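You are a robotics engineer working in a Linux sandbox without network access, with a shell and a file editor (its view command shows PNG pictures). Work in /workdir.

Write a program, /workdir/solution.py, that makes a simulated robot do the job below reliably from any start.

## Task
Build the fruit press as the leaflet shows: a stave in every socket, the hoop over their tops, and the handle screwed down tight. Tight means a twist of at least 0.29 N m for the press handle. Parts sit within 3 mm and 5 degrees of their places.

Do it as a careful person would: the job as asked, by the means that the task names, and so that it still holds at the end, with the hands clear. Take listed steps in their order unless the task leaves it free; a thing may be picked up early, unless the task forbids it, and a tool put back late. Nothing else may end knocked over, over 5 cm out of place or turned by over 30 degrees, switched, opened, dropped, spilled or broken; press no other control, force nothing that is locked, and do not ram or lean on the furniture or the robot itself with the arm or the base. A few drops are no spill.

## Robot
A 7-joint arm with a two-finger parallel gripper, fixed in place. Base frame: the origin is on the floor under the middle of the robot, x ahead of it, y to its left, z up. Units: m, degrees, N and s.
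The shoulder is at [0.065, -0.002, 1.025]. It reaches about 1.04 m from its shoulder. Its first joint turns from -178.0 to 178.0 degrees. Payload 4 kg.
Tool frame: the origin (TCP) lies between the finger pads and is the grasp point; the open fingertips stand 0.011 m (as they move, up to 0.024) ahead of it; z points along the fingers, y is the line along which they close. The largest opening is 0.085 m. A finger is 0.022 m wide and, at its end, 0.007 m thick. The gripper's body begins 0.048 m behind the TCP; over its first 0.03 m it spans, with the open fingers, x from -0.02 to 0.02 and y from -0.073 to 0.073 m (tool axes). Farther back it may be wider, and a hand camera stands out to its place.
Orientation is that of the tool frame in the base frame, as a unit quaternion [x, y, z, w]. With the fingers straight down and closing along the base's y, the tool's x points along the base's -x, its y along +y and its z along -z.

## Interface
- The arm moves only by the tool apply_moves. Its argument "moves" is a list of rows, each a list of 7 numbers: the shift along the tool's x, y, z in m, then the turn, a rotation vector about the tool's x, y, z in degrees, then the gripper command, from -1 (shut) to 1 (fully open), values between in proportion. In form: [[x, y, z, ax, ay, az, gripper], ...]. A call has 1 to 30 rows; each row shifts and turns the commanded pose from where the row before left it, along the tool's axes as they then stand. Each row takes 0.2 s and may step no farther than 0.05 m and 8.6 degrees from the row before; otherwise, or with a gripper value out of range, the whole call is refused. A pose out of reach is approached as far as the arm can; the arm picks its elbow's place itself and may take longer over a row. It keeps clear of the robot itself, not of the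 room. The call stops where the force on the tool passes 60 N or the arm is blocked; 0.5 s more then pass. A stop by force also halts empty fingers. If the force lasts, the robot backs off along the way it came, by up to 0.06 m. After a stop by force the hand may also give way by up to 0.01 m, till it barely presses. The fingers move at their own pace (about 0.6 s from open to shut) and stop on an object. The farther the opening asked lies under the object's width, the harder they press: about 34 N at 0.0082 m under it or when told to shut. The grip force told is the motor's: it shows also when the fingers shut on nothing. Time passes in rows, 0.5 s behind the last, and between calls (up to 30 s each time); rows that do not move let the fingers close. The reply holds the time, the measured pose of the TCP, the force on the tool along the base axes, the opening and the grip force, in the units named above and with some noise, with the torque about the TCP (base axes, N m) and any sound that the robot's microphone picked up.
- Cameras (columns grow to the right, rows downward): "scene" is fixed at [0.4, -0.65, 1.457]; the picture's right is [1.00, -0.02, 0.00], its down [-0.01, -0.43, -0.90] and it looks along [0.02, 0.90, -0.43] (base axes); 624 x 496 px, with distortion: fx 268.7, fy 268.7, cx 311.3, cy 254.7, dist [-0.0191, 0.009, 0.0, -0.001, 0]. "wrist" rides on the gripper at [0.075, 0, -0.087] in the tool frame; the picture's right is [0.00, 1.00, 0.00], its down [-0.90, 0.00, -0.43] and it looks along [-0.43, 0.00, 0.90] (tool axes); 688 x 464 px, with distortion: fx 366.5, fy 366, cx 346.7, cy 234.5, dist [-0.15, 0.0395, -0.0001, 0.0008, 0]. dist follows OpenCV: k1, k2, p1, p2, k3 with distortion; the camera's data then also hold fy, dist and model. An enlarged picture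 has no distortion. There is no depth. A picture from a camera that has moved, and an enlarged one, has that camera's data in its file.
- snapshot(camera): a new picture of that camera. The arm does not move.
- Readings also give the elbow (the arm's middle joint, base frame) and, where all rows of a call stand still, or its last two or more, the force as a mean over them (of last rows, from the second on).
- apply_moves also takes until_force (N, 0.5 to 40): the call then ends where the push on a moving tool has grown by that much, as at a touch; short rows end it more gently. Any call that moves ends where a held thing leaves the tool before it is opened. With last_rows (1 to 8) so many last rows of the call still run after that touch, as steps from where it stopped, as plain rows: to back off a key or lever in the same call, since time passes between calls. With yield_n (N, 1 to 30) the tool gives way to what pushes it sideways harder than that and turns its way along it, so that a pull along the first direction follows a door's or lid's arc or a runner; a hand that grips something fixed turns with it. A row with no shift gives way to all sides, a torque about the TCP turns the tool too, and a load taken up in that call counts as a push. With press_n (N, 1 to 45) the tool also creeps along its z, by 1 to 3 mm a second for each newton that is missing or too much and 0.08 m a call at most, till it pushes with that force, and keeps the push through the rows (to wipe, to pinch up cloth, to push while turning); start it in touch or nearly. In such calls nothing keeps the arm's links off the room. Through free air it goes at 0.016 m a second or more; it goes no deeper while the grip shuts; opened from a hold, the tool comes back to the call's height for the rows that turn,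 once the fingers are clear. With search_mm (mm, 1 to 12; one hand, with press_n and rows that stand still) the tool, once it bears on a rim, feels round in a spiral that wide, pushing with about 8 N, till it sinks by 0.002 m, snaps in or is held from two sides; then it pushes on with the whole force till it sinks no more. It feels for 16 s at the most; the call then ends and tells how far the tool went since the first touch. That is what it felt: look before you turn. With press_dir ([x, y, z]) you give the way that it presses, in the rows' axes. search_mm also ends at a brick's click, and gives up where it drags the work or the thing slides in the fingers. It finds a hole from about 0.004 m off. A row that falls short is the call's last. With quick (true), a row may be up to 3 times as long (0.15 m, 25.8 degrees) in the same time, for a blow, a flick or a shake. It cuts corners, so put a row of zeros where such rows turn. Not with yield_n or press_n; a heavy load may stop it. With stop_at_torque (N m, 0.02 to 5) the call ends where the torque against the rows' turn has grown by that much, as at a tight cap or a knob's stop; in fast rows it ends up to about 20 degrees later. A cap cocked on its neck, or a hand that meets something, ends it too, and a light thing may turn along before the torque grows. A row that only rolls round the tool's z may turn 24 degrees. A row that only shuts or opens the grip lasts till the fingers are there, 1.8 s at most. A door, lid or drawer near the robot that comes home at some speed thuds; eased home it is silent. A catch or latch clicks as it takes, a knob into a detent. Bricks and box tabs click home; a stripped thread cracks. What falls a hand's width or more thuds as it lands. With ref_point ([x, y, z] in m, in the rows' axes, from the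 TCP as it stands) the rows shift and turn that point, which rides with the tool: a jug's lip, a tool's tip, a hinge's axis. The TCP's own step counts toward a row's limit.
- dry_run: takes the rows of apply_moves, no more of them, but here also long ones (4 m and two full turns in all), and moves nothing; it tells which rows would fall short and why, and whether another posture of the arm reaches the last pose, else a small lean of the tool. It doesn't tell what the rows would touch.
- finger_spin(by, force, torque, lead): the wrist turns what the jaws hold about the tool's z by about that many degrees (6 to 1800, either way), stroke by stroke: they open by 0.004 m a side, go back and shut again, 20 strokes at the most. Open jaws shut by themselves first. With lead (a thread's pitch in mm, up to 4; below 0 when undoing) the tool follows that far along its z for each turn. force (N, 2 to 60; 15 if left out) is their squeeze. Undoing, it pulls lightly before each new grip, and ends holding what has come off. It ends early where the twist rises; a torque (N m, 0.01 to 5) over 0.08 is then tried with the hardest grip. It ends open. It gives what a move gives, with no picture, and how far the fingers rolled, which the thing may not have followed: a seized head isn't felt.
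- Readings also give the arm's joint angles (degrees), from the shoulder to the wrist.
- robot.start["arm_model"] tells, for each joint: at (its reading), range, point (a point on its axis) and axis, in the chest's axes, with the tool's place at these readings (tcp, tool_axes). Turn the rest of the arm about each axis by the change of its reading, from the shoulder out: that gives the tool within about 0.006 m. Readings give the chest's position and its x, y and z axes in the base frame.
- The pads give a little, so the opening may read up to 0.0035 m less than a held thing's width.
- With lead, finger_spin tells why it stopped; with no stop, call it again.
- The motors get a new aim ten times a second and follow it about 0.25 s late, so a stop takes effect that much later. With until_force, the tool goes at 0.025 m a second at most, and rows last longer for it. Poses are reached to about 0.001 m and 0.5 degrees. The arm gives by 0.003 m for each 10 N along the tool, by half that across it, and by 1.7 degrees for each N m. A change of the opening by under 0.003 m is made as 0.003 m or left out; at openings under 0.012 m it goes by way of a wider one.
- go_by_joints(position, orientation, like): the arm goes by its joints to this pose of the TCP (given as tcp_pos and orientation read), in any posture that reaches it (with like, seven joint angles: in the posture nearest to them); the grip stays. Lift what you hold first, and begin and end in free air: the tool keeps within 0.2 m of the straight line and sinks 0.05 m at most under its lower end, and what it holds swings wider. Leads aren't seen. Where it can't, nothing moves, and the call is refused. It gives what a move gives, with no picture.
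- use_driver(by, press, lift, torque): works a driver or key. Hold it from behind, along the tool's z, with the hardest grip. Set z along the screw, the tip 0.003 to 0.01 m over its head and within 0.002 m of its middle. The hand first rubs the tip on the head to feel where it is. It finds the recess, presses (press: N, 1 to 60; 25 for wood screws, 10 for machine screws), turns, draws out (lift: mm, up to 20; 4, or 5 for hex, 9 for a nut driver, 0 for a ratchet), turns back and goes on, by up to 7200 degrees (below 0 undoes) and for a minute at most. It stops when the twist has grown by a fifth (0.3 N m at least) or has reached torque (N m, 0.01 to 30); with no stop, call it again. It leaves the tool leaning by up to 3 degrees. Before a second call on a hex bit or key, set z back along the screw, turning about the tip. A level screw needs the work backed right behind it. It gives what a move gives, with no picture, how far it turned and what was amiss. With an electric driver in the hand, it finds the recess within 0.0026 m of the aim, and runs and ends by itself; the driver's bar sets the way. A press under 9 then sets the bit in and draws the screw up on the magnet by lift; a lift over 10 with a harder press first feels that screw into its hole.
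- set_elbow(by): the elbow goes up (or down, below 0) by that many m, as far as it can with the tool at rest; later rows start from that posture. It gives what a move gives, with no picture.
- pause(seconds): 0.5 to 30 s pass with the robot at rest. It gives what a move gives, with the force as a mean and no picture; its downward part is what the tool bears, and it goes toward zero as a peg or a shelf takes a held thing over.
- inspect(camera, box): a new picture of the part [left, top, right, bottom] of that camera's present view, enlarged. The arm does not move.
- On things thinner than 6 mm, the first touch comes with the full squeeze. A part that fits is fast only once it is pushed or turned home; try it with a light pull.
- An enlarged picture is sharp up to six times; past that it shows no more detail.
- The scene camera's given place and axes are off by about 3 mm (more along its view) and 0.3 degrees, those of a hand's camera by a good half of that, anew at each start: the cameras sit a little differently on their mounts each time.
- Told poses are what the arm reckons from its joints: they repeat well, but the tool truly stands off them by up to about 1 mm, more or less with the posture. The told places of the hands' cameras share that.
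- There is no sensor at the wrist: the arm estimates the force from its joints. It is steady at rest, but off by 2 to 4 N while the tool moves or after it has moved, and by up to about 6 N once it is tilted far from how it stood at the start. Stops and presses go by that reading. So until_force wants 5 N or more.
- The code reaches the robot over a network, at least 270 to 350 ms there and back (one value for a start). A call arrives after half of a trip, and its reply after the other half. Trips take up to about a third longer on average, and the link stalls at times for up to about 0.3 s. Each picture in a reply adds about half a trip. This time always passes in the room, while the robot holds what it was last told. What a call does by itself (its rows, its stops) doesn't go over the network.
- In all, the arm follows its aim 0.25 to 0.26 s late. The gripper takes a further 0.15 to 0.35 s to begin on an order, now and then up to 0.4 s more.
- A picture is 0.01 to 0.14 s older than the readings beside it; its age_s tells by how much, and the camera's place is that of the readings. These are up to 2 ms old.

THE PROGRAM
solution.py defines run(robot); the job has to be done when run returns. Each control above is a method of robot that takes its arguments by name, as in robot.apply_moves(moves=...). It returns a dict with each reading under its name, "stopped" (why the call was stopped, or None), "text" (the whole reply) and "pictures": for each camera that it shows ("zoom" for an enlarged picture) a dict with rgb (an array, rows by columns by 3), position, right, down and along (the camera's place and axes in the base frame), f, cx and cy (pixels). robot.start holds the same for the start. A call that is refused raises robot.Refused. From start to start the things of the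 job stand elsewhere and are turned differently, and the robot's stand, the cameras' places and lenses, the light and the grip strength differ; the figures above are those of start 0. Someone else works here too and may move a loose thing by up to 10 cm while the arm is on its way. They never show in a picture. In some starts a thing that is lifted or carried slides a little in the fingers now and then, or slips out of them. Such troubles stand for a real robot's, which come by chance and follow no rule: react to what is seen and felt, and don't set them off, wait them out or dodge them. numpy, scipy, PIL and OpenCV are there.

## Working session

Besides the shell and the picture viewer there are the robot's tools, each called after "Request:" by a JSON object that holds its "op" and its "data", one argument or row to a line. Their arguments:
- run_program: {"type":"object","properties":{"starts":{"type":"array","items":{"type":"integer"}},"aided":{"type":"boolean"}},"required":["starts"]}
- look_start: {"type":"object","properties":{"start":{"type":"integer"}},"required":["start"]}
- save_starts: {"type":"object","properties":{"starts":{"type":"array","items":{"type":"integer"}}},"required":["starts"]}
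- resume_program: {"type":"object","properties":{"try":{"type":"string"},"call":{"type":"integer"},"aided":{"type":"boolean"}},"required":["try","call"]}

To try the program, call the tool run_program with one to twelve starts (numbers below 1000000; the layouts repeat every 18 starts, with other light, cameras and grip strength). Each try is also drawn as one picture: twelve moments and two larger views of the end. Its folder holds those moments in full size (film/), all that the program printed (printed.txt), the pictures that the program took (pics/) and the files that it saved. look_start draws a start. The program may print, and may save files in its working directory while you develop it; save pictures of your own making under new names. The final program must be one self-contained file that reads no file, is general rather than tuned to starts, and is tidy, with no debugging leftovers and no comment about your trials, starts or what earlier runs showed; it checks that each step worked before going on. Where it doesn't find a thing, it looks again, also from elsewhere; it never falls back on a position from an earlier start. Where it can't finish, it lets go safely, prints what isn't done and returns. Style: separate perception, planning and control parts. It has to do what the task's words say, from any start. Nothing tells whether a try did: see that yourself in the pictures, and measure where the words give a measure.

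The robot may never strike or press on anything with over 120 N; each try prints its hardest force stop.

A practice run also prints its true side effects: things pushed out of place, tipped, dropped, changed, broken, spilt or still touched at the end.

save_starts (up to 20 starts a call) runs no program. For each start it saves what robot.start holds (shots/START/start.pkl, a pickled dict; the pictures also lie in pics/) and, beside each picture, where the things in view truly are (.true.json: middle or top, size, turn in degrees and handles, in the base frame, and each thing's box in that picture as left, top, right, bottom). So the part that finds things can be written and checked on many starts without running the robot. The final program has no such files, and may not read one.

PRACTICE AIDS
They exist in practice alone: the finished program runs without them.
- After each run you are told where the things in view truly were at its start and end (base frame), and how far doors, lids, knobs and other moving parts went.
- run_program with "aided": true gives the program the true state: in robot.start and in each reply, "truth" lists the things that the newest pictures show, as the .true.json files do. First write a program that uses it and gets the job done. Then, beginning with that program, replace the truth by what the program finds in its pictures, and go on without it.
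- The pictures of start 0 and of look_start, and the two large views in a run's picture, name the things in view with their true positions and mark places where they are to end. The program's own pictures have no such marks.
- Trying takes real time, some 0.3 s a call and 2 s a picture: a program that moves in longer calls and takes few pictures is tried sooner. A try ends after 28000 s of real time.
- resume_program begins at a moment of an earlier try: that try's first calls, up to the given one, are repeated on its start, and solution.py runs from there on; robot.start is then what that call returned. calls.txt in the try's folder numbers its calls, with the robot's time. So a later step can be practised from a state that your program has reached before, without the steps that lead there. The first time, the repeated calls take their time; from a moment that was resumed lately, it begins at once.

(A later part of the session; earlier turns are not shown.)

```bash
cd /workdir && cat src/3_planning.py
```

```text
# =====================================================================================
# Planning
# =====================================================================================

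def same_part(a, b):
    """Whether two sightings are of one kind and take up the same room."""
    if a.kind is not b.kind:
        return False
    core = np.outer(np.linspace(0.05, 0.95, 10), Z * STAVE_LENGTH) if a.kind is STAVE else [a.kind.middle]
    return part_solids(b.kind, b.frame)[0].distance(apply(a.frame, core)).min() < 0.002


class World:
    """What is known of the table: the pan, the leaflet, loose parts and parts that are built in."""

    def __init__(self, pan):
        self.pan = pan
        self.leaflet = None
        self.loose = []
        self.built = []
        self.area = None

    @property
    def table(self):
        return self.pan[2, 3]

    def press_parts(self):
        return [Thing(t.kind, self.pan @ t.frame) for t in self.built]

    def built_pieces(self):
        return self.press_pieces()[len(PAN_PIECES):]

    def press_pieces(self, pan=None):
        """The convex pieces of pan, spindle and built-in parts, with the pan where it is or at another pose."""
        pieces = list(PAN_PIECES) + [piece for t in self.built for piece in t.pieces()]
        return [apply(self.pan if pan is None else pan, piece) for piece in pieces]

    def stack_height(self):
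        return PAN_FLOOR + sum(t.kind.height for t in self.built if t.kind in (PLATE, BLOCK, COLLAR))

    def of_kind(self, kind):
        """The loose parts of a kind: the surest sightings, and no more of them than are left."""
        left = kind.count - sum(t.kind is kind for t in self.built)
        return sorted((t for t in self.loose if t.kind is kind), key=lambda t: t.doubt)[:left]

    def forget(self, thing):
        self.loose = [t for t in self.loose if not same_part(t, thing)]

    def on_table(self, point):
        """How far a point lies inside the part of the table where things were seen."""
        return cv2.pointPolygonTest(self.area, (float(point[0]), float(point[1])), True)

    def note_area(self):
        self.loose = [t for kind in KINDS for t in self.of_kind(kind)]
        points = [piece for t in self.loose for piece in t.pieces()] + [apply(self.pan, PAN_PIECES[0])]
        self.area = cv2.convexHull(np.vstack(points)[:, :2].astype(np.float32))

    def plausible(self, thing):
        if apart(thing.frame, self.pan) > 0.75:
            return False
        if self.area is not None and self.on_table(thing.middle) < (-0.2 if thing.doubt < 1.0 else 0.0):
            return False
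        if self.leaflet is None:
            return True
        x, y, _ = apply(inverse(self.leaflet), thing.middle)
        return x < 0 or (abs(y) > LEAFLET_WIDTH / 2 and x < 0.3)

    def take_in(self, view, hidden, things):
        """Adds what a picture shows, and forgets what it shows to be gone."""
        def gone(old):
            drawn = view.cover(old.pieces()) > 0
            seen = drawn & (hidden == 0)
            if seen.sum() < max(150, 0.5 * drawn.sum()) or view.sample(drawn, view.project(old.middle[None]))[0] < 1:
                return False
            return view.colour_mask(old.kind.colour)[seen].mean() < (0.15 if old.kind is HOOP else 0.4)

        kept = [old for old in self.loose if not gone(old)]
        for new in filter(self.plausible, things):
            twins = [old for old in kept if same_part(old, new) or (old.kind is new.kind and new.kind.count == 1)]
            better = [old for old in twins if old.doubt < 0.7 * new.doubt and same_part(old, new)]
            kept = [old for old in kept if old not in twins] + (better[:1] or [new])
        self.loose = kept


class Kinematics:
    """The arm's joints, and its postures with the elbow straight up."""

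    def __init__(self, start):
        model = start["arm_model"]
        points = np.array(model["point"]) + start["chest position"]
        self.shoulder = np.array([points[0, 0], points[0, 1], points[1, 2]])
        self.upper = np.linalg.norm(points[3] - points[1])
        self.fore = np.linalg.norm(points[5] - points[3])
        self.hand = np.linalg.norm(np.array(model["tcp"]) - model["point"][5])
        limits = np.array(model["range"])
        self.low = limits[:, 0] + [10, 10, 10, 10, 15, 6, 12]
        self.high = limits[:, 1] - [10, 10, 10, 6, 15, 6, 12]

    def chain(self, q):
        """The tool's pose and the elbow's place at the joint angles q."""
        axes = turn(Z * q[0]) @ turn(Y * q[1])
        elbow = self.shoulder + axes[:, 2] * self.upper
        axes = axes @ turn(-Z * q[2]) @ turn(Y * q[3])
        wrist = elbow + axes[:, 2] * self.fore
        axes = axes @ turn(-Z * q[4]) @ turn(Y * q[5]) @ turn(Z * (180 - q[6]))
        return pose(wrist + axes[:, 2] * self.hand, axes), elbow

    def postures(self, tool):
        """The joint angles, within their limits, that bring the tool to a pose."""
        wrist = tool[:3, 3] - self.hand * tool[:3, 2] - self.shoulder
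        out = np.hypot(*wrist[:2])
        cosine = (wrist @ wrist - self.upper ** 2 - self.fore ** 2) / (2 * self.upper * self.fore)
        if abs(cosine) > 1 or out < 0.2:
            return []
        bend = np.arccos(cosine)
        pitch = np.arctan2(out, wrist[2]) - np.arctan2(self.fore * np.sin(bend), self.upper + self.fore * cosine)
        arm = [bearing(wrist), np.degrees(pitch), 0.0, np.degrees(bend)]
        m = (turn(Z * arm[0]) @ turn(Y * (arm[1] + arm[3]))).T @ tool[:3, :3] @ turn(Z * 180)
        a, b, c = np.degrees([-np.arctan2(m[1, 2], m[0, 2]), np.arccos(np.clip(m[2, 2], -1, 1)),
                              -np.arctan2(m[2, 1], -m[2, 0])])
        both = np.array([arm + [a, b, c], arm + [wrap(a + 180), -b, wrap(c + 180)]])
        return [q for q in both if b > 12 and (q > self.low).all() and (q < self.high).all()]

    def follow(self, q, tools):
        """The postures along a row of tool poses, from q on without a jump; or None."""
        track = []
        for tool in tools:
            q = min(self.postures(tool), key=lambda option: abs(option - q).max(), default=None)
            if q is None or (track and abs(q - track[-1]).max() > 50):
                return None
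            track.append(q)
        return track

    @staticmethod
    def strain(q):
        """Grows as a posture nears the robot's back, a stretched arm, a straight wrist or a joint's end."""
        over = [2 * (abs(q[0]) - 78), 35 - q[3], q[3] - 125, (abs(q[4]) - 80) / 2,
                30 - abs(q[5]), abs(q[5]) - 100, (abs(q[6]) - 130) / 2]
        return float(np.sum(np.maximum(over, 0) ** 2)) / 400

    @staticmethod
    def effort(a, b):
        return float(np.linalg.norm((a - b) * [1, 1, 0.5, 1, 0.5, 0.5, 0.4])) / 100


@lru_cache(maxsize=None)
def skin(kind):
    """Points about 6 mm apart on a part's surface; with no kind, on the pan's."""
    def tube(inner, outer, low, high):
        rings = [(r, z) for r in spaced(inner, outer) for z in (low, high)]
        rings += [(outer, z) for z in spaced(low, high)[1:-1]]
        return [circle(r, z, max(1, int(r / MM))) for r, z in rings]

    def spaced(low, high):
        return np.linspace(low, high, 2 + int((high - low) / 0.0065))

    if kind is None:
        return np.vstack(tube(0.09, PAN_RADIUS, 0.03, RIM_TOP) + tube(0.055, RING_RADIUS, RING_TOP, RING_TOP)
                         + tube(0, SPINDLE_RADIUS, PAN_FLOOR, SPINDLE_TOP)
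                         + [circle(PAN_RADIUS, 0.012, 90), corners((-0.123, -0.005, 0.02), (-0.11, 0.005, 0.042))])
    if kind in (STAVE, HANDLE):
        low, high = np.vstack(kind.pieces).min(0), np.vstack(kind.pieces).max(0)
        return np.array(list(itertools.product(*map(spaced, low, high))))
    if kind is PLATE:
        return np.vstack(tube(0.02, kind.radius, 0, 0.014) + tube(kind.bore, 0.02, 0.014, kind.height))
    return np.vstack(tube(kind.bore, kind.radius, 0, kind.height))


class Obstacles:
    """Everything that the hand has to keep clear of, as points."""
    AMPLE = 0.04

    def __init__(self, world, but=None):
        self.table, self.leaflet = world.table, world.leaflet
        things = [t for t in world.loose if t is not but] + world.press_parts()
        clouds = [apply(world.pan, skin(None))] + [apply(t.frame, skin(t.kind)) for t in things]
        if world.leaflet is not None:
            half = LEAFLET_WIDTH / 2 + 0.02
            sheet = [(u * LEAFLET_DEPTH - 0.015, y, u * (LEAFLET_HEIGHT + 0.015))
                     for u in np.linspace(0, 1, 20) for y in np.linspace(-half, half, 28)]
            clouds.append(apply(world.leaflet, sheet))
        self.points = np.vstack(clouds)
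        self.tall = self.points[self.points[:, 2] > self.table + 0.12]

    def room(self, tool, solids):
        """The least distance from solids that ride with the tool to any thing."""
        if self.leaflet is not None:
            if apply(inverse(self.leaflet) @ tool, [[0, 0, -0.31], [0.05, 0, -0.1]])[:, 0].max() > LEAFLET_DEPTH:
                return -1.0
        extent = solid_vertices(solids)[0]
        local = (self.points - tool[:3, 3]) @ tool[:3, :3]
        local = local[((local > extent.min(0) - self.AMPLE) & (local < extent.max(0) + self.AMPLE)).all(1)]
        return min([self.AMPLE] + [solid.distance(local).min() for solid in solids if len(local)])

    def headroom(self, tool, solids):
        """The height of the solids over the table."""
        vertices, margins = solid_vertices(solids)
        return (vertices @ tool[2, :3] - margins).min() + tool[2, 3] - self.table

    def forearm_room(self, elbow, wrist):
        along = np.clip((self.tall - elbow) @ (wrist - elbow) / np.sum((wrist - elbow) ** 2), 0, 1)
        return np.linalg.norm(self.tall - elbow - np.outer(along, wrist - elbow), axis=1).min() - 0.06


@lru_cache(maxsize=64)
def solid_vertices(solids):
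    vertices = [solid.vertices() for solid in solids]
    return np.vstack(vertices), np.concatenate([np.full(len(v), s.margin) for v, s in zip(vertices, solids)])


@dataclass
class Approach:
    """A tool pose to work at, the pose from which it is reached in a straight line, and that one's posture."""
    tool: np.ndarray
    entry: np.ndarray
    q: np.ndarray
    cost: float
    opening: float = 0.0


def pinch(point, heading, tilt, width, floor):
    """The tool pose whose pads meet over point, with the fingers' lowest corner at the height floor."""
    axes, inset = attitude(heading, tilt), 0.010
    rise = inset * np.cos(np.radians(tilt)) + PAD_HALF_WIDTH * abs(np.sin(np.radians(tilt)))
    return pose(np.array([point[0], point[1], floor + rise]) - axes[:, 2] * (fingertip(width) - inset), axes)


class Planner:
    """Chooses grasps, places, viewpoints and the ways between them."""
    HEADINGS = np.arange(-180, 180, 15.0)
    ANY_TILT = {tilt: abs(tilt) / 40 for tilt in (0, 15, -15, 30, -30, 45, 60, 70)}

    def __init__(self, kinematics, world):
        self.kin, self.world = kinematics, world
        self.barred = []

    def allowed(self, q):
        """Whether a posture is unlike all those that the robot has refused to go to."""
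        return all(self.kin.effort(q, other) > 0.12 for other in self.barred)

    # ---- choosing among tool poses

    def choose(self, options, q, obstacles, load=(), least=0.002):
        """The best of (tool, entry, opening, cost) options that is within reach and clear, or None."""
        ranked = []
        for tool, entry, opening, cost in options:
            line = [entry] + [shifted(tool, Z * (entry - tool)[2, 3] * s) for s in (0.7, 0.3, 0)]
            for start in filter(self.allowed, self.kin.postures(entry)):
                track = self.kin.follow(start, line)
                if track:
                    total = cost + self.kin.effort(q, start) + max(map(self.kin.strain, track))
                    ranked.append((Approach(tool, entry, start, total, opening), line))
        best = None
        for option, line in sorted(ranked, key=lambda pair: pair[0].cost):
            if best is not None and option.cost >= best.cost:
                break
            hand = hand_solids(option.opening)
            room = min(obstacles.room(tool, hand) for tool in line)
            if room < least or obstacles.headroom(option.tool, hand[8:]) < 0.003:
                continue
            if load and obstacles.room(option.entry, load) < 0.002:
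                continue
            option.cost += (max(0.012 - room, 0) / 0.007) ** 2
            if best is None or option.cost < best.cost:
                best = option
        return best

    def viewpoint(self, target, distance, q, gap, held=None, headings=None, wanted_slant=0):
        """A pose from which the hand camera sees target, past what is held, at about that distance and slant."""
        options = []
        for heading in self.HEADINGS if headings is None else headings:
            for slant, far in itertools.product(range(wanted_slant - 10, 60, 10), (1.0, 0.85, 0.7)):
                axes = attitude(heading, slant + (7 if held else 17))
                camera = target - attitude(heading, slant)[:, 2] * distance * far
                tool = pose(camera - axes @ CAMERA_PLACE, axes)
                options.append((tool, tool, gap, ((slant - wanted_slant) / 25) ** 2 + 4 * (1 - far)))
        return self.choose(options, q, Obstacles(self.world), part_solids(held.kind, held.frame) if held else (), 0.025)

    # ---- grasps

    def grasp(self, thing, tilts, q):
        """How to take a loose part; tilts maps each usable tilt of the hand to its cost."""
        options = [(tool, shifted(tool, Z * (0.035 + self._reach_down(thing, tool))), opening, cost)
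                   for tool, opening, cost in self._grasps(thing, tilts)]
        return self.choose(options, q, Obstacles(self.world, but=thing), least=0.0015)

    @staticmethod
    def _reach_down(thing, tool):
        return np.vstack(thing.pieces())[:, 2].max() - tool[2, 3] + 0.024

    def _grasps(self, thing, tilts):
        kind, middle, table = thing.kind, thing.middle, self.world.table
        if kind is STAVE and lean(thing.frame) < 20:
            for side in (0, 180):
                heading = bearing(thing.frame[:3, 0]) + side
                yield pinch(middle, heading, 0, STAVE_THICK, table + STAVE_LENGTH - 0.017), 0.036, 0.0
        elif kind is STAVE:
            width = STAVE_WIDTH if abs(thing.frame[2, 1]) > 0.7 else STAVE_THICK
            for end, (tilt, cost), back, play in itertools.product(
                    (1, -1), tilts.items(), (0.022, 0.010, 0.034, 0.048), (0.014, 0.008)):
                along = thing.frame[:3, 2] * end
                yield (pinch(middle - along * back, bearing(along), tilt, width, table + 0.002), width + play,
                       cost + 40 * abs(back - 0.022) + 80 * (0.014 - play))
        elif kind is HOOP:
            for heading, (tilt, cost), side in itertools.product(self.HEADINGS, tilts.items(), (90, -90)):
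                wall = middle + direction(heading + side) * (HOOP_OUTER + HOOP_INNER) / 2
                yield pinch(wall, heading, tilt, kind.grip_width, table + 0.003), kind.grip_width + 0.022, cost
        else:
            floor = table + {PLATE: 0.016, BLOCK: 0.014, COLLAR: 0.002, HANDLE: 0.005}[kind]
            headings = bearing(thing.frame[:3, 0]) + np.array([0, 180]) if kind is HANDLE else self.HEADINGS
            for heading, (tilt, cost), play in itertools.product(headings, tilts.items(), (0.018, 0.010)):
                yield (pinch(middle, heading, tilt, kind.grip_width, floor), kind.grip_width + play,
                       cost + 60 * (0.018 - play))

    def usable_tilts(self, kind, seat, rise, tilts, q):
        """Those of the tilts with which the hand can also bring a round part down to its seat, with their costs.

        A tilt that leaves the part no room to turn a little between the pads costs more.
        """
        sample = Thing(kind, pose(Z * self.world.table))

        def usable(tilt):
            tool, _, _ = next(self._grasps(sample, {tilt: 0.0}))
            return self.placement(Thing(kind, inverse(tool) @ sample.frame), seat, Z * rise, self.HEADINGS, q)

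        return {tilt: tilt / 40 + (0.0 if usable(tilt - 5) else 0.6) for tilt in tilts if usable(tilt)}

    # ---- places

    def placement(self, held, seat, offset, yaws, q, opening=None):
        """How to bring a held part onto its seat from that offset, turned by any of the yaws.

        A stave may lean toward the robot within its socket's play, which brings the far sockets within reach.
        """
        foot = seat[:3, 3]
        hinge = unit(np.cross(Z, self.kin.shoulder - foot))
        leans = ((0, 0), (0, 3), (1, 4), (2, 6), (3, 8)) if held.kind is STAVE else ((0, 0),)
        options = []
        for yaw, (seated, hovering) in itertools.product(yaws, leans):
            tool = seat @ pose(rotation=turn(Z * yaw)) @ inverse(held.frame)
            entry = shifted(turned_about(foot, hinge * hovering) @ tool, seat[:3, :3] @ offset)
            options.append((turned_about(foot, hinge * seated) @ tool, entry, opening or held.kind.grip_width + 0.012,
                            0.15 * seated ** 2 + 0.02 * hovering))
        return self.choose(options, q, Obstacles(self.world), part_solids(held.kind, held.frame))

    def free_spots(self, near, wanted, count=10):
        """Bare places on the table with their costs: near the given points, with the wanted room around."""
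        obstacles = Obstacles(self.world)
        low, high = self.world.area[:, 0].min(0), self.world.area[:, 0].max(0)
        spots = []
        for x, y in itertools.product(np.arange(low[0], high[0], 0.03), np.arange(low[1], high[1], 0.03)):
            spot = np.array([x, y, self.world.table])
            inside, out = self.world.on_table(spot), np.linalg.norm((spot - self.kin.shoulder)[:2])
            if inside > 0.02 and 0.33 < out < 0.68:
                room = np.linalg.norm(obstacles.points[:, :2] - spot[:2], axis=1).min()
                way = sum(np.linalg.norm((spot - point)[:2]) for point in near)
                if room > 0.4 * wanted:
                    spots.append((2 * way + 4 * max(1 - room / wanted, 0) + 15 * max(0.08 - inside, 0), spot))
        chosen = []
        for cost, spot in sorted(spots, key=lambda pair: pair[0]):
            if len(chosen) < count and all(np.linalg.norm(spot - other) > 0.05 for _, other in chosen):
                chosen.append((cost, spot))
        return chosen

    def standing_place(self, held, q):
        """Where and how to stand a held stave on its end, with little wood behind it for the camera."""
        here = self.kin.chain(q)[0][:3, 3]
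        wood = np.array([t.middle for t in self.world.loose] + [self.world.pan[:3, 3]] * 4)
        options = []
        for (cost, spot), yaw in itertools.product(self.free_spots([here, self.world.pan[:3, 3]], 0.08), self.HEADINGS):
            tool = pose(spot, turn(Z * yaw)) @ inverse(held.frame)
            behind = (wood - spot) @ turn(Z * bearing(tool[:3, 2]))
            clutter = np.sum((behind[:, 0] > 0) & (abs(behind[:, 1]) < 0.07 + 0.15 * behind[:, 0]))
            options.append((tool, shifted(tool, Z * 0.025), 0.05, cost + 0.15 * clutter))
        return self.choose(options, q, Obstacles(self.world), part_solids(STAVE, held.frame), least=0.006)

    def handier_place(self, held, rotation, tilts, q):
        """Where to put a held part down, lying as it did, so that it can be taken with one of the tilts."""
        here, obstacles = self.kin.chain(q)[0][:3, 3], Obstacles(self.world)
        load = part_solids(held.kind, held.frame)
        options = []
        for (cost, spot), yaw in itertools.product(self.free_spots([here], 0.13), self.HEADINGS):
            tool = resting(held.kind, turn(Z * yaw) @ rotation, spot, self.world.table) @ inverse(held.frame)
            if obstacles.room(tool, load) > 0.015:
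                options.append((tool, shifted(tool, Z * 0.03), held.kind.grip_width + 0.014, cost))
        for _ in range(30):
            plan = self.choose(options, q, obstacles, load, least=0.004)
            if plan is None or self.grasp(Thing(held.kind, plan.tool @ held.frame), tilts, plan.q):
                return plan
            options = [option for option in options if option[0] is not plan.tool]
        return None

    # ---- ways

    def route(self, q, goal, solids, carrying=False):
        """Stops (tool pose, posture) that lead by straight joint moves from q to an Approach's entry; or None."""
        obstacles = Obstacles(self.world)
        stops = [(self.kin.chain(q)[0], q), (goal.entry, goal.q)]
        for share in (0, 1, 0.5):
            like = q + (goal.q - q) * share
            tool = self.kin.chain(like)[0]
            inward = unit((self.kin.shoulder - tool[:3, 3]) * [1, 1, 0])
            shifts = [Z * up + inward * back for up in (0.04, 0.09, 0.15, 0.22) for back in (0, 0.12)]
            shifts += [turn(Z * a) @ inward * 0.09 + Z * 0.018 for a in range(0, 360, 30)]
            for via in (shifted(tool, shift) for shift in shifts):
                stops += [(via, track[0]) for track in [self.kin.follow(like, [via])] if track]
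            for shoulder, elbow in ((12, 0), (24, 0), (15, 20), (30, 15)):
                raised = like - [0, shoulder, like[2], elbow, 0, 0, 0]
                if abs(raised[5]) > 15 and raised[3] > 25:
                    stops.append((self.kin.chain(raised)[0], raised))
        rooms = [self._room_at(obstacles, posture, solids) for _, posture in stops]
        lengths = np.array([[0.4 + self.kin.effort(qa, qb) + 2 * np.linalg.norm((a - b)[:3, 3])
                             for b, qb in stops] for a, qa in stops])
        for i, (tool, posture) in enumerate(stops[2:], 2):
            if rooms[i] < 0.012 or not self.allowed(posture):
                lengths[:, i] = np.inf
            elif carrying:
                lengths[:, i] += 30 * max(0.03 - self.world.on_table(tool[:3, 3]), 0)
        checked = set()
        for _ in range(400):
            path = shortest_path(lengths)
            if path is None:
                return None
            leg = next((leg for leg in zip(path, path[1:]) if leg not in checked), None)
            if leg is None:
                return [stops[i] for i in path[1:]]
            checked.add(leg)
            if not self._leg_clear(obstacles, *(stops[i][1] for i in leg), *(rooms[i] for i in leg), solids):
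                lengths[leg] = np.inf
        return None

    def _room_at(self, obstacles, q, solids):
        tool, elbow = self.kin.chain(q)
        return min(obstacles.room(tool, solids), obstacles.headroom(tool, solids),
                   obstacles.forearm_room(elbow, apply(tool, -Z * self.kin.hand)))

    def _leg_clear(self, obstacles, a, b, room_a, room_b, solids):
        count = 3 + int(self.kin.effort(a, b) * 70)
        shares = np.linspace(0, 1, count + 1)
        places = np.array([self.kin.chain(a + (b - a) * s)[0][:3, 3] for s in shares])
        for i in sorted(range(1, count), key=lambda k: k * 0.618 % 1):
            from_a, to_b = np.linalg.norm(places[i] - places[[0, -1]], axis=1)
            needed = min(0.022, room_a - 0.003 + 0.12 * from_a, room_b - 0.003 + 0.12 * to_b)
            if self._room_at(obstacles, a + (b - a) * shares[i], solids) < needed:
                return False
        return True


def shortest_path(lengths):
    """The shortest way from node 0 to node 1 through a matrix of lengths, or None."""
    best = np.full(len(lengths), np.inf)
    best[0] = 0.0
    before = np.zeros(len(lengths), int)
    for _ in range(6):
        through = best[:, None] + lengths
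        better = through.min(0) < best
        before[better], best[better] = through.argmin(0)[better], through.min(0)[better]
    if np.isinf(best[1]):
        return None
    path = [1]
    while path[0] != 0:
        path.insert(0, int(before[path[0]]))
    return path
```

```bash
cd /workdir && cat src/4_control.py; cat dev/hooks.py dev/x1.py dev/x2.py dev/x3.py dev/mk.sh dev/sub.py dev/sb.sh dev/lib.py dev/t.py
```

```text
# =====================================================================================
# Control
# =====================================================================================

class Setback(Exception):
    """A step did not work; it may be tried again."""


class Slipped(Setback):
    """The held part has left the fingers."""


class Arm:
    """Moves the arm and the gripper. Keeps the newest readings, and the commanded pose as aim."""
    ROW_TIME, ROW_TURN, ROWS = 0.2, 8.0, 30

    def __init__(self, robot):
        self.robot = robot
        self.reading = robot.start
        self.aim = self.tool
        self.opening = FULL_OPENING
        self.held_width = None

    @property
    def tool(self):
        return pose(self.reading["tcp_pos"], Rotation.from_quat(self.reading["orientation"]).as_matrix())

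    @property
    def q(self):
        return np.array(self.reading["joint angles"], float)

    @property
    def gap(self):
        return float(np.clip(self.reading["finger_gap"], 0, FULL_OPENING))

    @property
    def force(self):
        return np.array(self.reading.get("mean force") or self.reading["force"], float)

    @property
    def twist(self):
        return float(self.reading["moment"][2])

    def _note(self, reply, path):
        """Keeps a reply's readings and how far along path the call got; tells whether it was cut short."""
        self.reading, stopped = reply, bool(reply.get("stopped"))
        self.aim = min(path, key=lambda at: difference(at, self.tool)) if stopped else path[-1]
        if difference(self.aim, self.tool) > 0.015 or "now the measured" in reply["text"]:
            self.aim = self.tool
        if self.held_width is not None and (self.gap < self.held_width - 0.007 or "left the tool" in reply["text"]):
            self.held_width = None
            raise Slipped("the part slipped out of the fingers")
        return stopped

    def _run(self, targets, **options):
        """One row to each target. Rows are rounded as the robot takes them, so no error adds up."""
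        grip = float(np.clip(2 * self.opening / FULL_OPENING - 1, -1, 1))
        for first in range(0, len(targets), self.ROWS):
            rows, path = [], [self.aim]
            for target in targets[first:first + self.ROWS]:
                step = inverse(path[-1]) @ target
                shift, spin = step[:3, 3].round(4), turn_vector(step[:3, :3]).round(1)
                rows.append([*map(float, shift), *map(float, spin), grip])
                path += between(path[-1], path[-1] @ pose(shift, turn(spin)), 12)
            if self._note(self.robot.apply_moves(moves=rows, **options), path):
                return True
        return False

    def line(self, *goals, speed=0.12, **options):
        """Goes in straight lines through the goals; speed is one for all or one for each. True if stopped."""
        targets = []
        for start, goal, pace in zip((self.aim,) + goals, goals, np.broadcast_to(speed, len(goals))):
            step = inverse(start) @ goal
            count = max(np.linalg.norm(step[:3, 3]) / (pace * self.ROW_TIME),
                        np.linalg.norm(turn_vector(step[:3, :3])) / self.ROW_TURN, 1)
            targets += between(start, goal, int(np.ceil(count)))
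        return self._run(targets, **options)

    def rise(self, by, speed=0.12, **options):
        return self.line(shifted(self.aim, Z * by), speed=speed, **options)

    def hold_still(self, rows, **options):
        return self._run([self.aim] * rows, **options)

    def roll(self, angle, step, advance=0.0, axis=np.eye(4), **options):
        """Turns in steps about the z of a frame given in the tool's, advancing along it. True if stopped."""
        shares = np.linspace(0, 1, int(np.ceil(abs(angle) / step)) + 1)[1:]
        return self._run([self.aim @ axis @ pose(Z * advance * s, turn(Z * angle * s)) @ inverse(axis)
                          for s in shares], **options)

    def by_joints(self, tool, q):
        reply = self.robot.go_by_joints(
            position=tool[:3, 3].tolist(), orientation=Rotation.from_matrix(tool[:3, :3]).as_quat().tolist(),
            like=[float(v) for v in q])
        return self._note(reply, [tool])

    def feel_in(self, force):
        """Presses down on what the held part bears on, and feels round for the way in."""
        self.hold_still(2, press_n=force, search_mm=4, press_dir=(-self.aim[2, :3]).round(3).tolist())
        self.aim = pose(self.tool[:3, 3], self.aim[:3, :3])

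    def open(self, opening):
        self.held_width = None
        self.opening = min(opening, FULL_OPENING)
        for _ in range(3):
            self.hold_still(1)
            if abs(self.gap - self.opening) < 0.003:
                return

    def grip(self, width):
        """Shuts the fingers; tells whether they stopped on something of that width."""
        self.opening = 0.0
        self.hold_still(1)
        if self.gap > width + 0.002:
            self.hold_still(2)
        if not width - 0.005 < self.gap < width + 0.003:
            return False
        self.held_width = width
        return True


class Eyes:
    """Takes pictures and turns them into Views with the colour cast and the mounting error taken out."""

    def __init__(self, robot, arm):
        self.robot, self.arm = robot, arm
        self.white = white_balance(robot.start["pictures"]["wrist"])
        self.mount = np.zeros(6)
        self.tool_from_camera = []

    def _view(self, picture):
        camera = told_camera(picture)
        self.tool_from_camera.append(inverse(camera) @ self.arm.tool)
        tool = camera @ rigid(np.median(self.tool_from_camera, axis=0))
        return View(picture, self.white, self.mount, tool, self.arm.gap)

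    def wide(self):
        return self._view(self.robot.snapshot(camera="wrist")["pictures"]["wrist"])

    def enlarged(self, wide, points):
        """An enlarged picture of the place of the points in a wide picture from the same pose."""
        return self._view(self.robot.inspect(camera="wrist", box=wide.box_around(points))["pictures"]["zoom"])

    def scene(self):
        picture = self.robot.snapshot(camera="scene")["pictures"]["scene"]
        return View(picture, white_balance(picture))


import pickle, time, os
np.set_printoptions(precision=2, suppress=True, linewidth=200)
_S = dict(n=0, t=0.0, t0=time.time(), f=None)
def log(*a):
    if _S['f'] is None: _S['f'] = open('log.txt', 'a')
    print(f"[{_S['n']} {_S['t']:.0f}s]", *a, file=_S['f'], flush=True)
def P(f):
    return f"{(f[:3,3]*1000).round(1)} yaw {bearing(f[:3,0]):.1f} lean {lean(f):.1f}"
def show(name, view, things=(), hidden=None, pan=None):
    im = view.picture['rgb'][..., ::-1].copy()
    if hidden is not None: cv2.drawContours(im, cv2.findContours(hidden.astype(np.uint8), cv2.RETR_LIST, cv2.CHAIN_APPROX_NONE)[0], -1, (255, 0, 0), 1)
    pts = [(apply(t.frame, outline(view, t.kind, t.frame)[0]), (0, 255, 0)) for t in things]
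    if pan is not None: pts.append((apply(pan, pan_edges()[0]), (255, 255, 0)))
    for Q, c in pts:
        for u in view.project(Q): cv2.circle(im, tuple(int(v) for v in np.round(u)), 0, c, -1)
    os.makedirs('d', exist_ok=True)
    cv2.imwrite(f"{_S['n']:04d}_{name}.jpg", im, [1, 92])
def _state(job):
    w = job.world
    if w is None: return None
    T = lambda L: [(t.kind.name, t.frame, t.doubt) for t in L]
    return dict(pan=w.pan, leaflet=w.leaflet, area=w.area, loose=T(w.loose), built=T(w.built), held=T([job.held] if job.held else []),
                carry=rigid(np.median(job.eyes.tool_from_camera, 0)) if job.eyes.tool_from_camera else np.eye(4), aim=job.arm.aim, mount=job.eyes.mount, white=job.eyes.white, opening=job.arm.opening, held_width=job.arm.held_width, tool=job.arm.tool, gap=job.arm.gap, q=job.arm.q,
                reading={k: v for k, v in job.arm.reading.items() if k != 'pictures'})
def _restore(job, s):
    K = {k.name: k for k in KINDS}; T = lambda L: [Thing(K[n], f, d) for n, f, d in L]
    w = job.world = World(s['pan']); w.leaflet, w.area, w.loose, w.built = s['leaflet'], s['area'], T(s['loose']), T(s['built'])
    job.planner = Planner(job.kin, w); job.held = (T(s['held']) + [None])[0]
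    job.eyes.mount, job.eyes.white, job.arm.opening, job.arm.held_width = s['mount'], s['white'], s['opening'], s['held_width']
    job.arm.reading = s['reading']; job.arm.aim = s.get('aim', s['tool']); job.eyes.tool_from_camera = [s['carry']] * 9 if 'carry' in s else []
def mark(job, name):
    log('MARK', name); pickle.dump(_state(job), open(f'state_{name}.pkl', 'wb'))
class Spy:
    def __init__(s, robot): s._r = robot; s.start = robot.start; s.Refused = robot.Refused; s.job = None; s.f = open('trace.txt', 'w'); s.truth = None
    def __getattr__(s, name):
        def call(**kw):
            r = getattr(s._r, name)(**kw); _S['n'] += 1; _S['t'] = r.get('time_s', _S['t'])
            k = {a: (b if a != 'moves' else (len(b), (np.sum(b, 0)[:6] * [1e3, 1e3, 1e3, 1, 1, 1]).round(1).tolist(), round(b[-1][6], 2))) for a, b in kw.items() if a not in ('position', 'orientation', 'like')}
            print(_S['n'], _S['t'], name, k, '->', *[r.get(x) for x in ('tcp_pos', 'force', 'moment', 'finger_gap', 'grasp_force', 'joint angles') if x in r], file=s.f, flush=True)
            known = ('time_s', 'tcp_pos', 'orientation', 'force', 'mean force', 'moment', 'finger_gap', 'grasp_force', 'joint angles', 'elbow', 'joints allow', 'chest', 'pictures')
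            extra = [l for l in r['text'].split('\n') if not l.startswith(known)]
            if extra and name not in ('snapshot', 'inspect'): log('   !', name, ' | '.join(extra).replace("the force on the tool changed by as much as was asked; the commanded pose now lies on the row's line, as far along as the tool got", 'touch')[:300])
            if r.get('pictures'): s.truth = r.get('truth')
            for pic in r.get('pictures', {}).values():
                d = {a: b for a, b in pic.items() if a != 'rgb'}; d['png'] = cv2.imencode('.png', pic['rgb'])[1]; d['state'] = _state(s.job); d['truth'] = r.get('truth')
                pickle.dump(d, open(f"{_S['n']:04d}.pkl", 'wb'))
            return r
        return call
def begin(robot, state=None, layout=None):
    spy = Spy(robot)
    if state: spy.start = pickle.load(open(f'/workdir/shots/{layout}/start.pkl', 'rb'))
    job = spy.job = Job(spy)
    if state: _restore(job, pickle.load(open(state, 'rb')))
    return job
def side(job, name, pts):
    v = View(job.robot.start['pictures']['scene'])
    show(name, View(job.robot.inspect(camera='scene', box=v.box_around(pts))['pictures']['zoom']))
def SPOIL(): return np.zeros(3)
LIMIT=99
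def run(robot):
    job=begin(robot); log('wall',time.strftime('%H:%M:%S'))
    try: job.build()
    except Exception as e:
        import traceback; log('GAVE UP',traceback.format_exc()); print('GAVE UP',repr(e))
    log('END wall',time.strftime('%H:%M:%S'),'cpu',time.process_time())
    print('real',round(time.time()-_S['t0']),'built',len(job.world.built))
LIMIT=99
def run(robot):
    job=begin(robot,'/workdir/runs/017_start2/state_setback95.pkl',2)
    arm=job.arm; kin=job.kin
    plan=job.planner.standing_place(job.held,arm.q)
    q0=arm.q; t0=arm.aim
    def go(name,t,q):
        try:
            arm.by_joints(t,q); log(name,'OK',arm.q,q,arm.tool[:3,3]); return True
        except robot.Refused as e: log(name,'refused',e,q,t[:3,3]); return False
    for up in (0,0.01,0.02,0.04,0.06,0.1,0.15):
        t=shifted(plan.entry,Z*up)
        if go(f'up {up}',t,kin.follow(plan.q,[t])[0]): break
    else:
        for s in (0.9,0.8,0.7,0.6,0.5,0.4,0.3,0.2,0.1):
            q=q0+(plan.q-q0)*s
            if go(f'share {s}',kin.chain(q)[0],q): break
    go('goal',plan.entry,plan.q)
    go('back',t0,q0)
    go('goal',plan.entry,plan.q)
LIMIT=99
rng=np.random.default_rng()
def SPOIL():
    v=direction(rng.uniform(0,360))*rng.uniform(0.0012,0.0025); log('  spoil',v*1000); return v
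def run(robot):
    job=begin(robot); log('wall',time.strftime('%H:%M:%S'))
    try:
        job.attempt(job.study_pan); job.attempt(job.survey)
        for k in (PLATE,BLOCK,BLOCK,BLOCK): job.attempt(job.thread_on,k)
        for i in job.socket_order()[:2]: job.attempt(job.set_stave,i)
        job.attempt(job.thread_on,COLLAR); job.attempt(job.start_handle); job.attempt(job.screw_handle)
    except Exception as e:
        import traceback; log('GAVE UP',traceback.format_exc()); print('GAVE UP',repr(e))
    log('END wall',time.strftime('%H:%M:%S'),'cpu',time.process_time())
#!/bin/bash
cd /workdir; cat src/[0-9]_*.py dev/hooks.py dev/$1.py > solution.py; python3 -c "import solution"
def sub(p,old,new):
    s=open(p).read(); assert s.count(old)==1,(p,old,s.count(old)); open(p,'w').write(s.replace(old,new))
def swap(p,first,after,new):
    s=open(p).read(); i=s.index(first); j=s.index(after,i+1) if after else len(s); open(p,'w').write(s[:i]+new+s[j:])
G,P,L,C,J=[f'/workdir/src/{n}.py' for n in ('1_geometry','2_perception','3_planning','4_control','5_job')]
#!/bin/bash
cd /workdir; for d in $(ls -dv runs/$1_*); do echo "== $d splits $(grep -c split $d/log.txt) $(grep END $d/log.txt | sed 's/END wall//' | cut -c1-40)"; grep -E "SETBACK|left the tool|heard|sound|thud|crack|blocked|short|rivals" $d/log.txt | cut -c1-150 | uniq -f2 -c | sed 's/^ *//;s/SETBACK //' ; done
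import glob,pickle,json,sys,time
for _f in sorted(glob.glob('/workdir/src/[0-9]_*.py')): exec(compile(open(_f).read(),_f,'exec'))
np.set_printoptions(precision=2,suppress=True,linewidth=170)
def ld(f):
    d=pickle.load(open(f,'rb'))
    if 'png' in d: d['rgb']=cv2.imdecode(d['png'],1)
    return d
def draw(view,things=(),hidden=None,pan=None,im=None):
    im=view.picture['rgb'][...,::-1].copy() if im is None else im
    if hidden is not None: cv2.drawContours(im,cv2.findContours(hidden.astype(np.uint8),cv2.RETR_LIST,cv2.CHAIN_APPROX_NONE)[0],-1,(255,0,0),1)
    pts=[apply(t.frame,outline(view,t.kind,t.frame)[0]) for t in things]
    if pan is not None: pts.append(apply(pan,pan_edges()[0]))
    for P in pts:
        for u in view.project(P): cv2.circle(im,tuple(int(v) for v in np.round(u)),0,(0,255,0),-1)
    for t in things: cv2.putText(im,t.kind.name[:2],tuple(int(v) for v in view.project(t.middle)),0,0.4,(255,255,0),1)
    return im
def sheet(ims,cols,name='m',s=1.0):
    H=max(i.shape[0] for i in ims); W=max(i.shape[1] for i in ims)
    ims=[np.pad(i,((0,H-i.shape[0]),(0,W-i.shape[1]),(0,0))) for i in ims]
    ims+= [0*ims[0]]*(-len(ims)%cols)
    im=np.vstack([np.hstack(ims[i:i+cols]) for i in range(0,len(ims),cols)])
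    cv2.imwrite(f'/workdir/pics/{name}.png',cv2.resize(im,None,fx=s,fy=s,interpolation=cv2.INTER_AREA))
def truth(s):
    th={}
    for c in ['scene','wrist']:
        for t in json.load(open(f'/workdir/shots/{s}/pics/000_{c}.true.json'))['things']: th[(t['name'],tuple(t['centre']))]=t
    return list(th.values())
K={k.name:k for k in KINDS}
def vw(f):
    d=ld(f); s=d['state']
    return View(d,s['white'],s['mount'],told_camera(d)@s['carry'] if 'carry' in s else s['tool'],s['gap']),s
def dhold(a,b,gap):
    pads=Z*(fingertip(gap)-0.01); d=a@inverse(b); return np.r_[(apply(d,pads)-pads)*1000,turn_vector(d[:3,:3])]
def world_of(s,layout):
    T=lambda L:[Thing(K[n],f,d) for n,f,d in L]
    w=World(s['pan']); w.leaflet,w.area,w.loose,w.built=s['leaflet'],s['area'],T(s['loose']),T(s['built'])
    kin=Kinematics(ld(f'/workdir/shots/{layout}/start.pkl'))
    return w,Planner(kin,w)
def plot(w,hands=(),extra=(),size=500):
    c=w.pan[:2,3]; k=size/1.3; im=np.full((size,size,3),255,np.uint8)
    px=lambda P:np.round(np.stack([size/2-(P[...,1]-c[1])*k,size*0.4-(P[...,0]-c[0])*k],-1)).astype(np.int32)
    def poly(P,col,fill=False):
        h=cv2.convexHull(px(P)); cv2.fillPoly(im,[h],col) if fill else cv2.polylines(im,[h],True,col,1)
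    if w.area is not None: poly(w.area[:,0],(200,200,200))
    for P in w.press_pieces(): poly(P,(0,0,200))
    for t in w.loose:
        for P in t.pieces(): poly(P,(40,110,160),True)
    if w.leaflet is not None: poly(apply(w.leaflet,corners((0,-.21,0),(.17,.21,0))),(0,160,0))
    for tool,gap in hands:
        for sd in hand_solids(gap): poly(apply(tool,sd.vertices()),(80,80,80))
    for t in extra:
        for P in t.pieces(): poly(P,(255,0,0),True)
    cv2.circle(im,tuple(int(v) for v in px(np.array([0.06,0]))),12,(0,0,0),1)
    return im
def last(run,s,first=False):
    fs=sorted(glob.glob(f'/workdir/runs/{run}_start{s}/state_setback*.pkl'),key=lambda f:int(f.split('setback')[1][:-4]))
    st=ld(fs[0 if first else -1]); w,pl=world_of(st,s%18); held=[Thing(K[n],f) for n,f,_ in st['held']]
    return st,w,pl,(held+[None])[0]
exec(open('/workdir/dev/lib.py').read())
for s in (0,8,11,12):
    st,w,pl,held=last('019',s); w.built=[t for t in w.built if t.kind is not STAVE]; out=[]
    for idx in range(12):
        p=pl.placement(held,w.pan@socket_pose(idx),Z*0.032-Y*0.022,(0,180),st['q'],0.022)
        out.append(None if p is None else (round(lean(p.tool@held.frame)),round(lean(p.entry@held.frame)),round(p.q[3])))
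    print(s,out)
for s in (3,5,6):
    st,w,pl,held=last('019',s); q=st['q']; plan=pl.standing_place(held,q); sol=hand_solids(0.022)+part_solids(STAVE,held.frame)
    t=time.time(); r=pl.route(q,plan,sol,True); print(s,time.time()-t,r and [x[1].round() for x in r])
```

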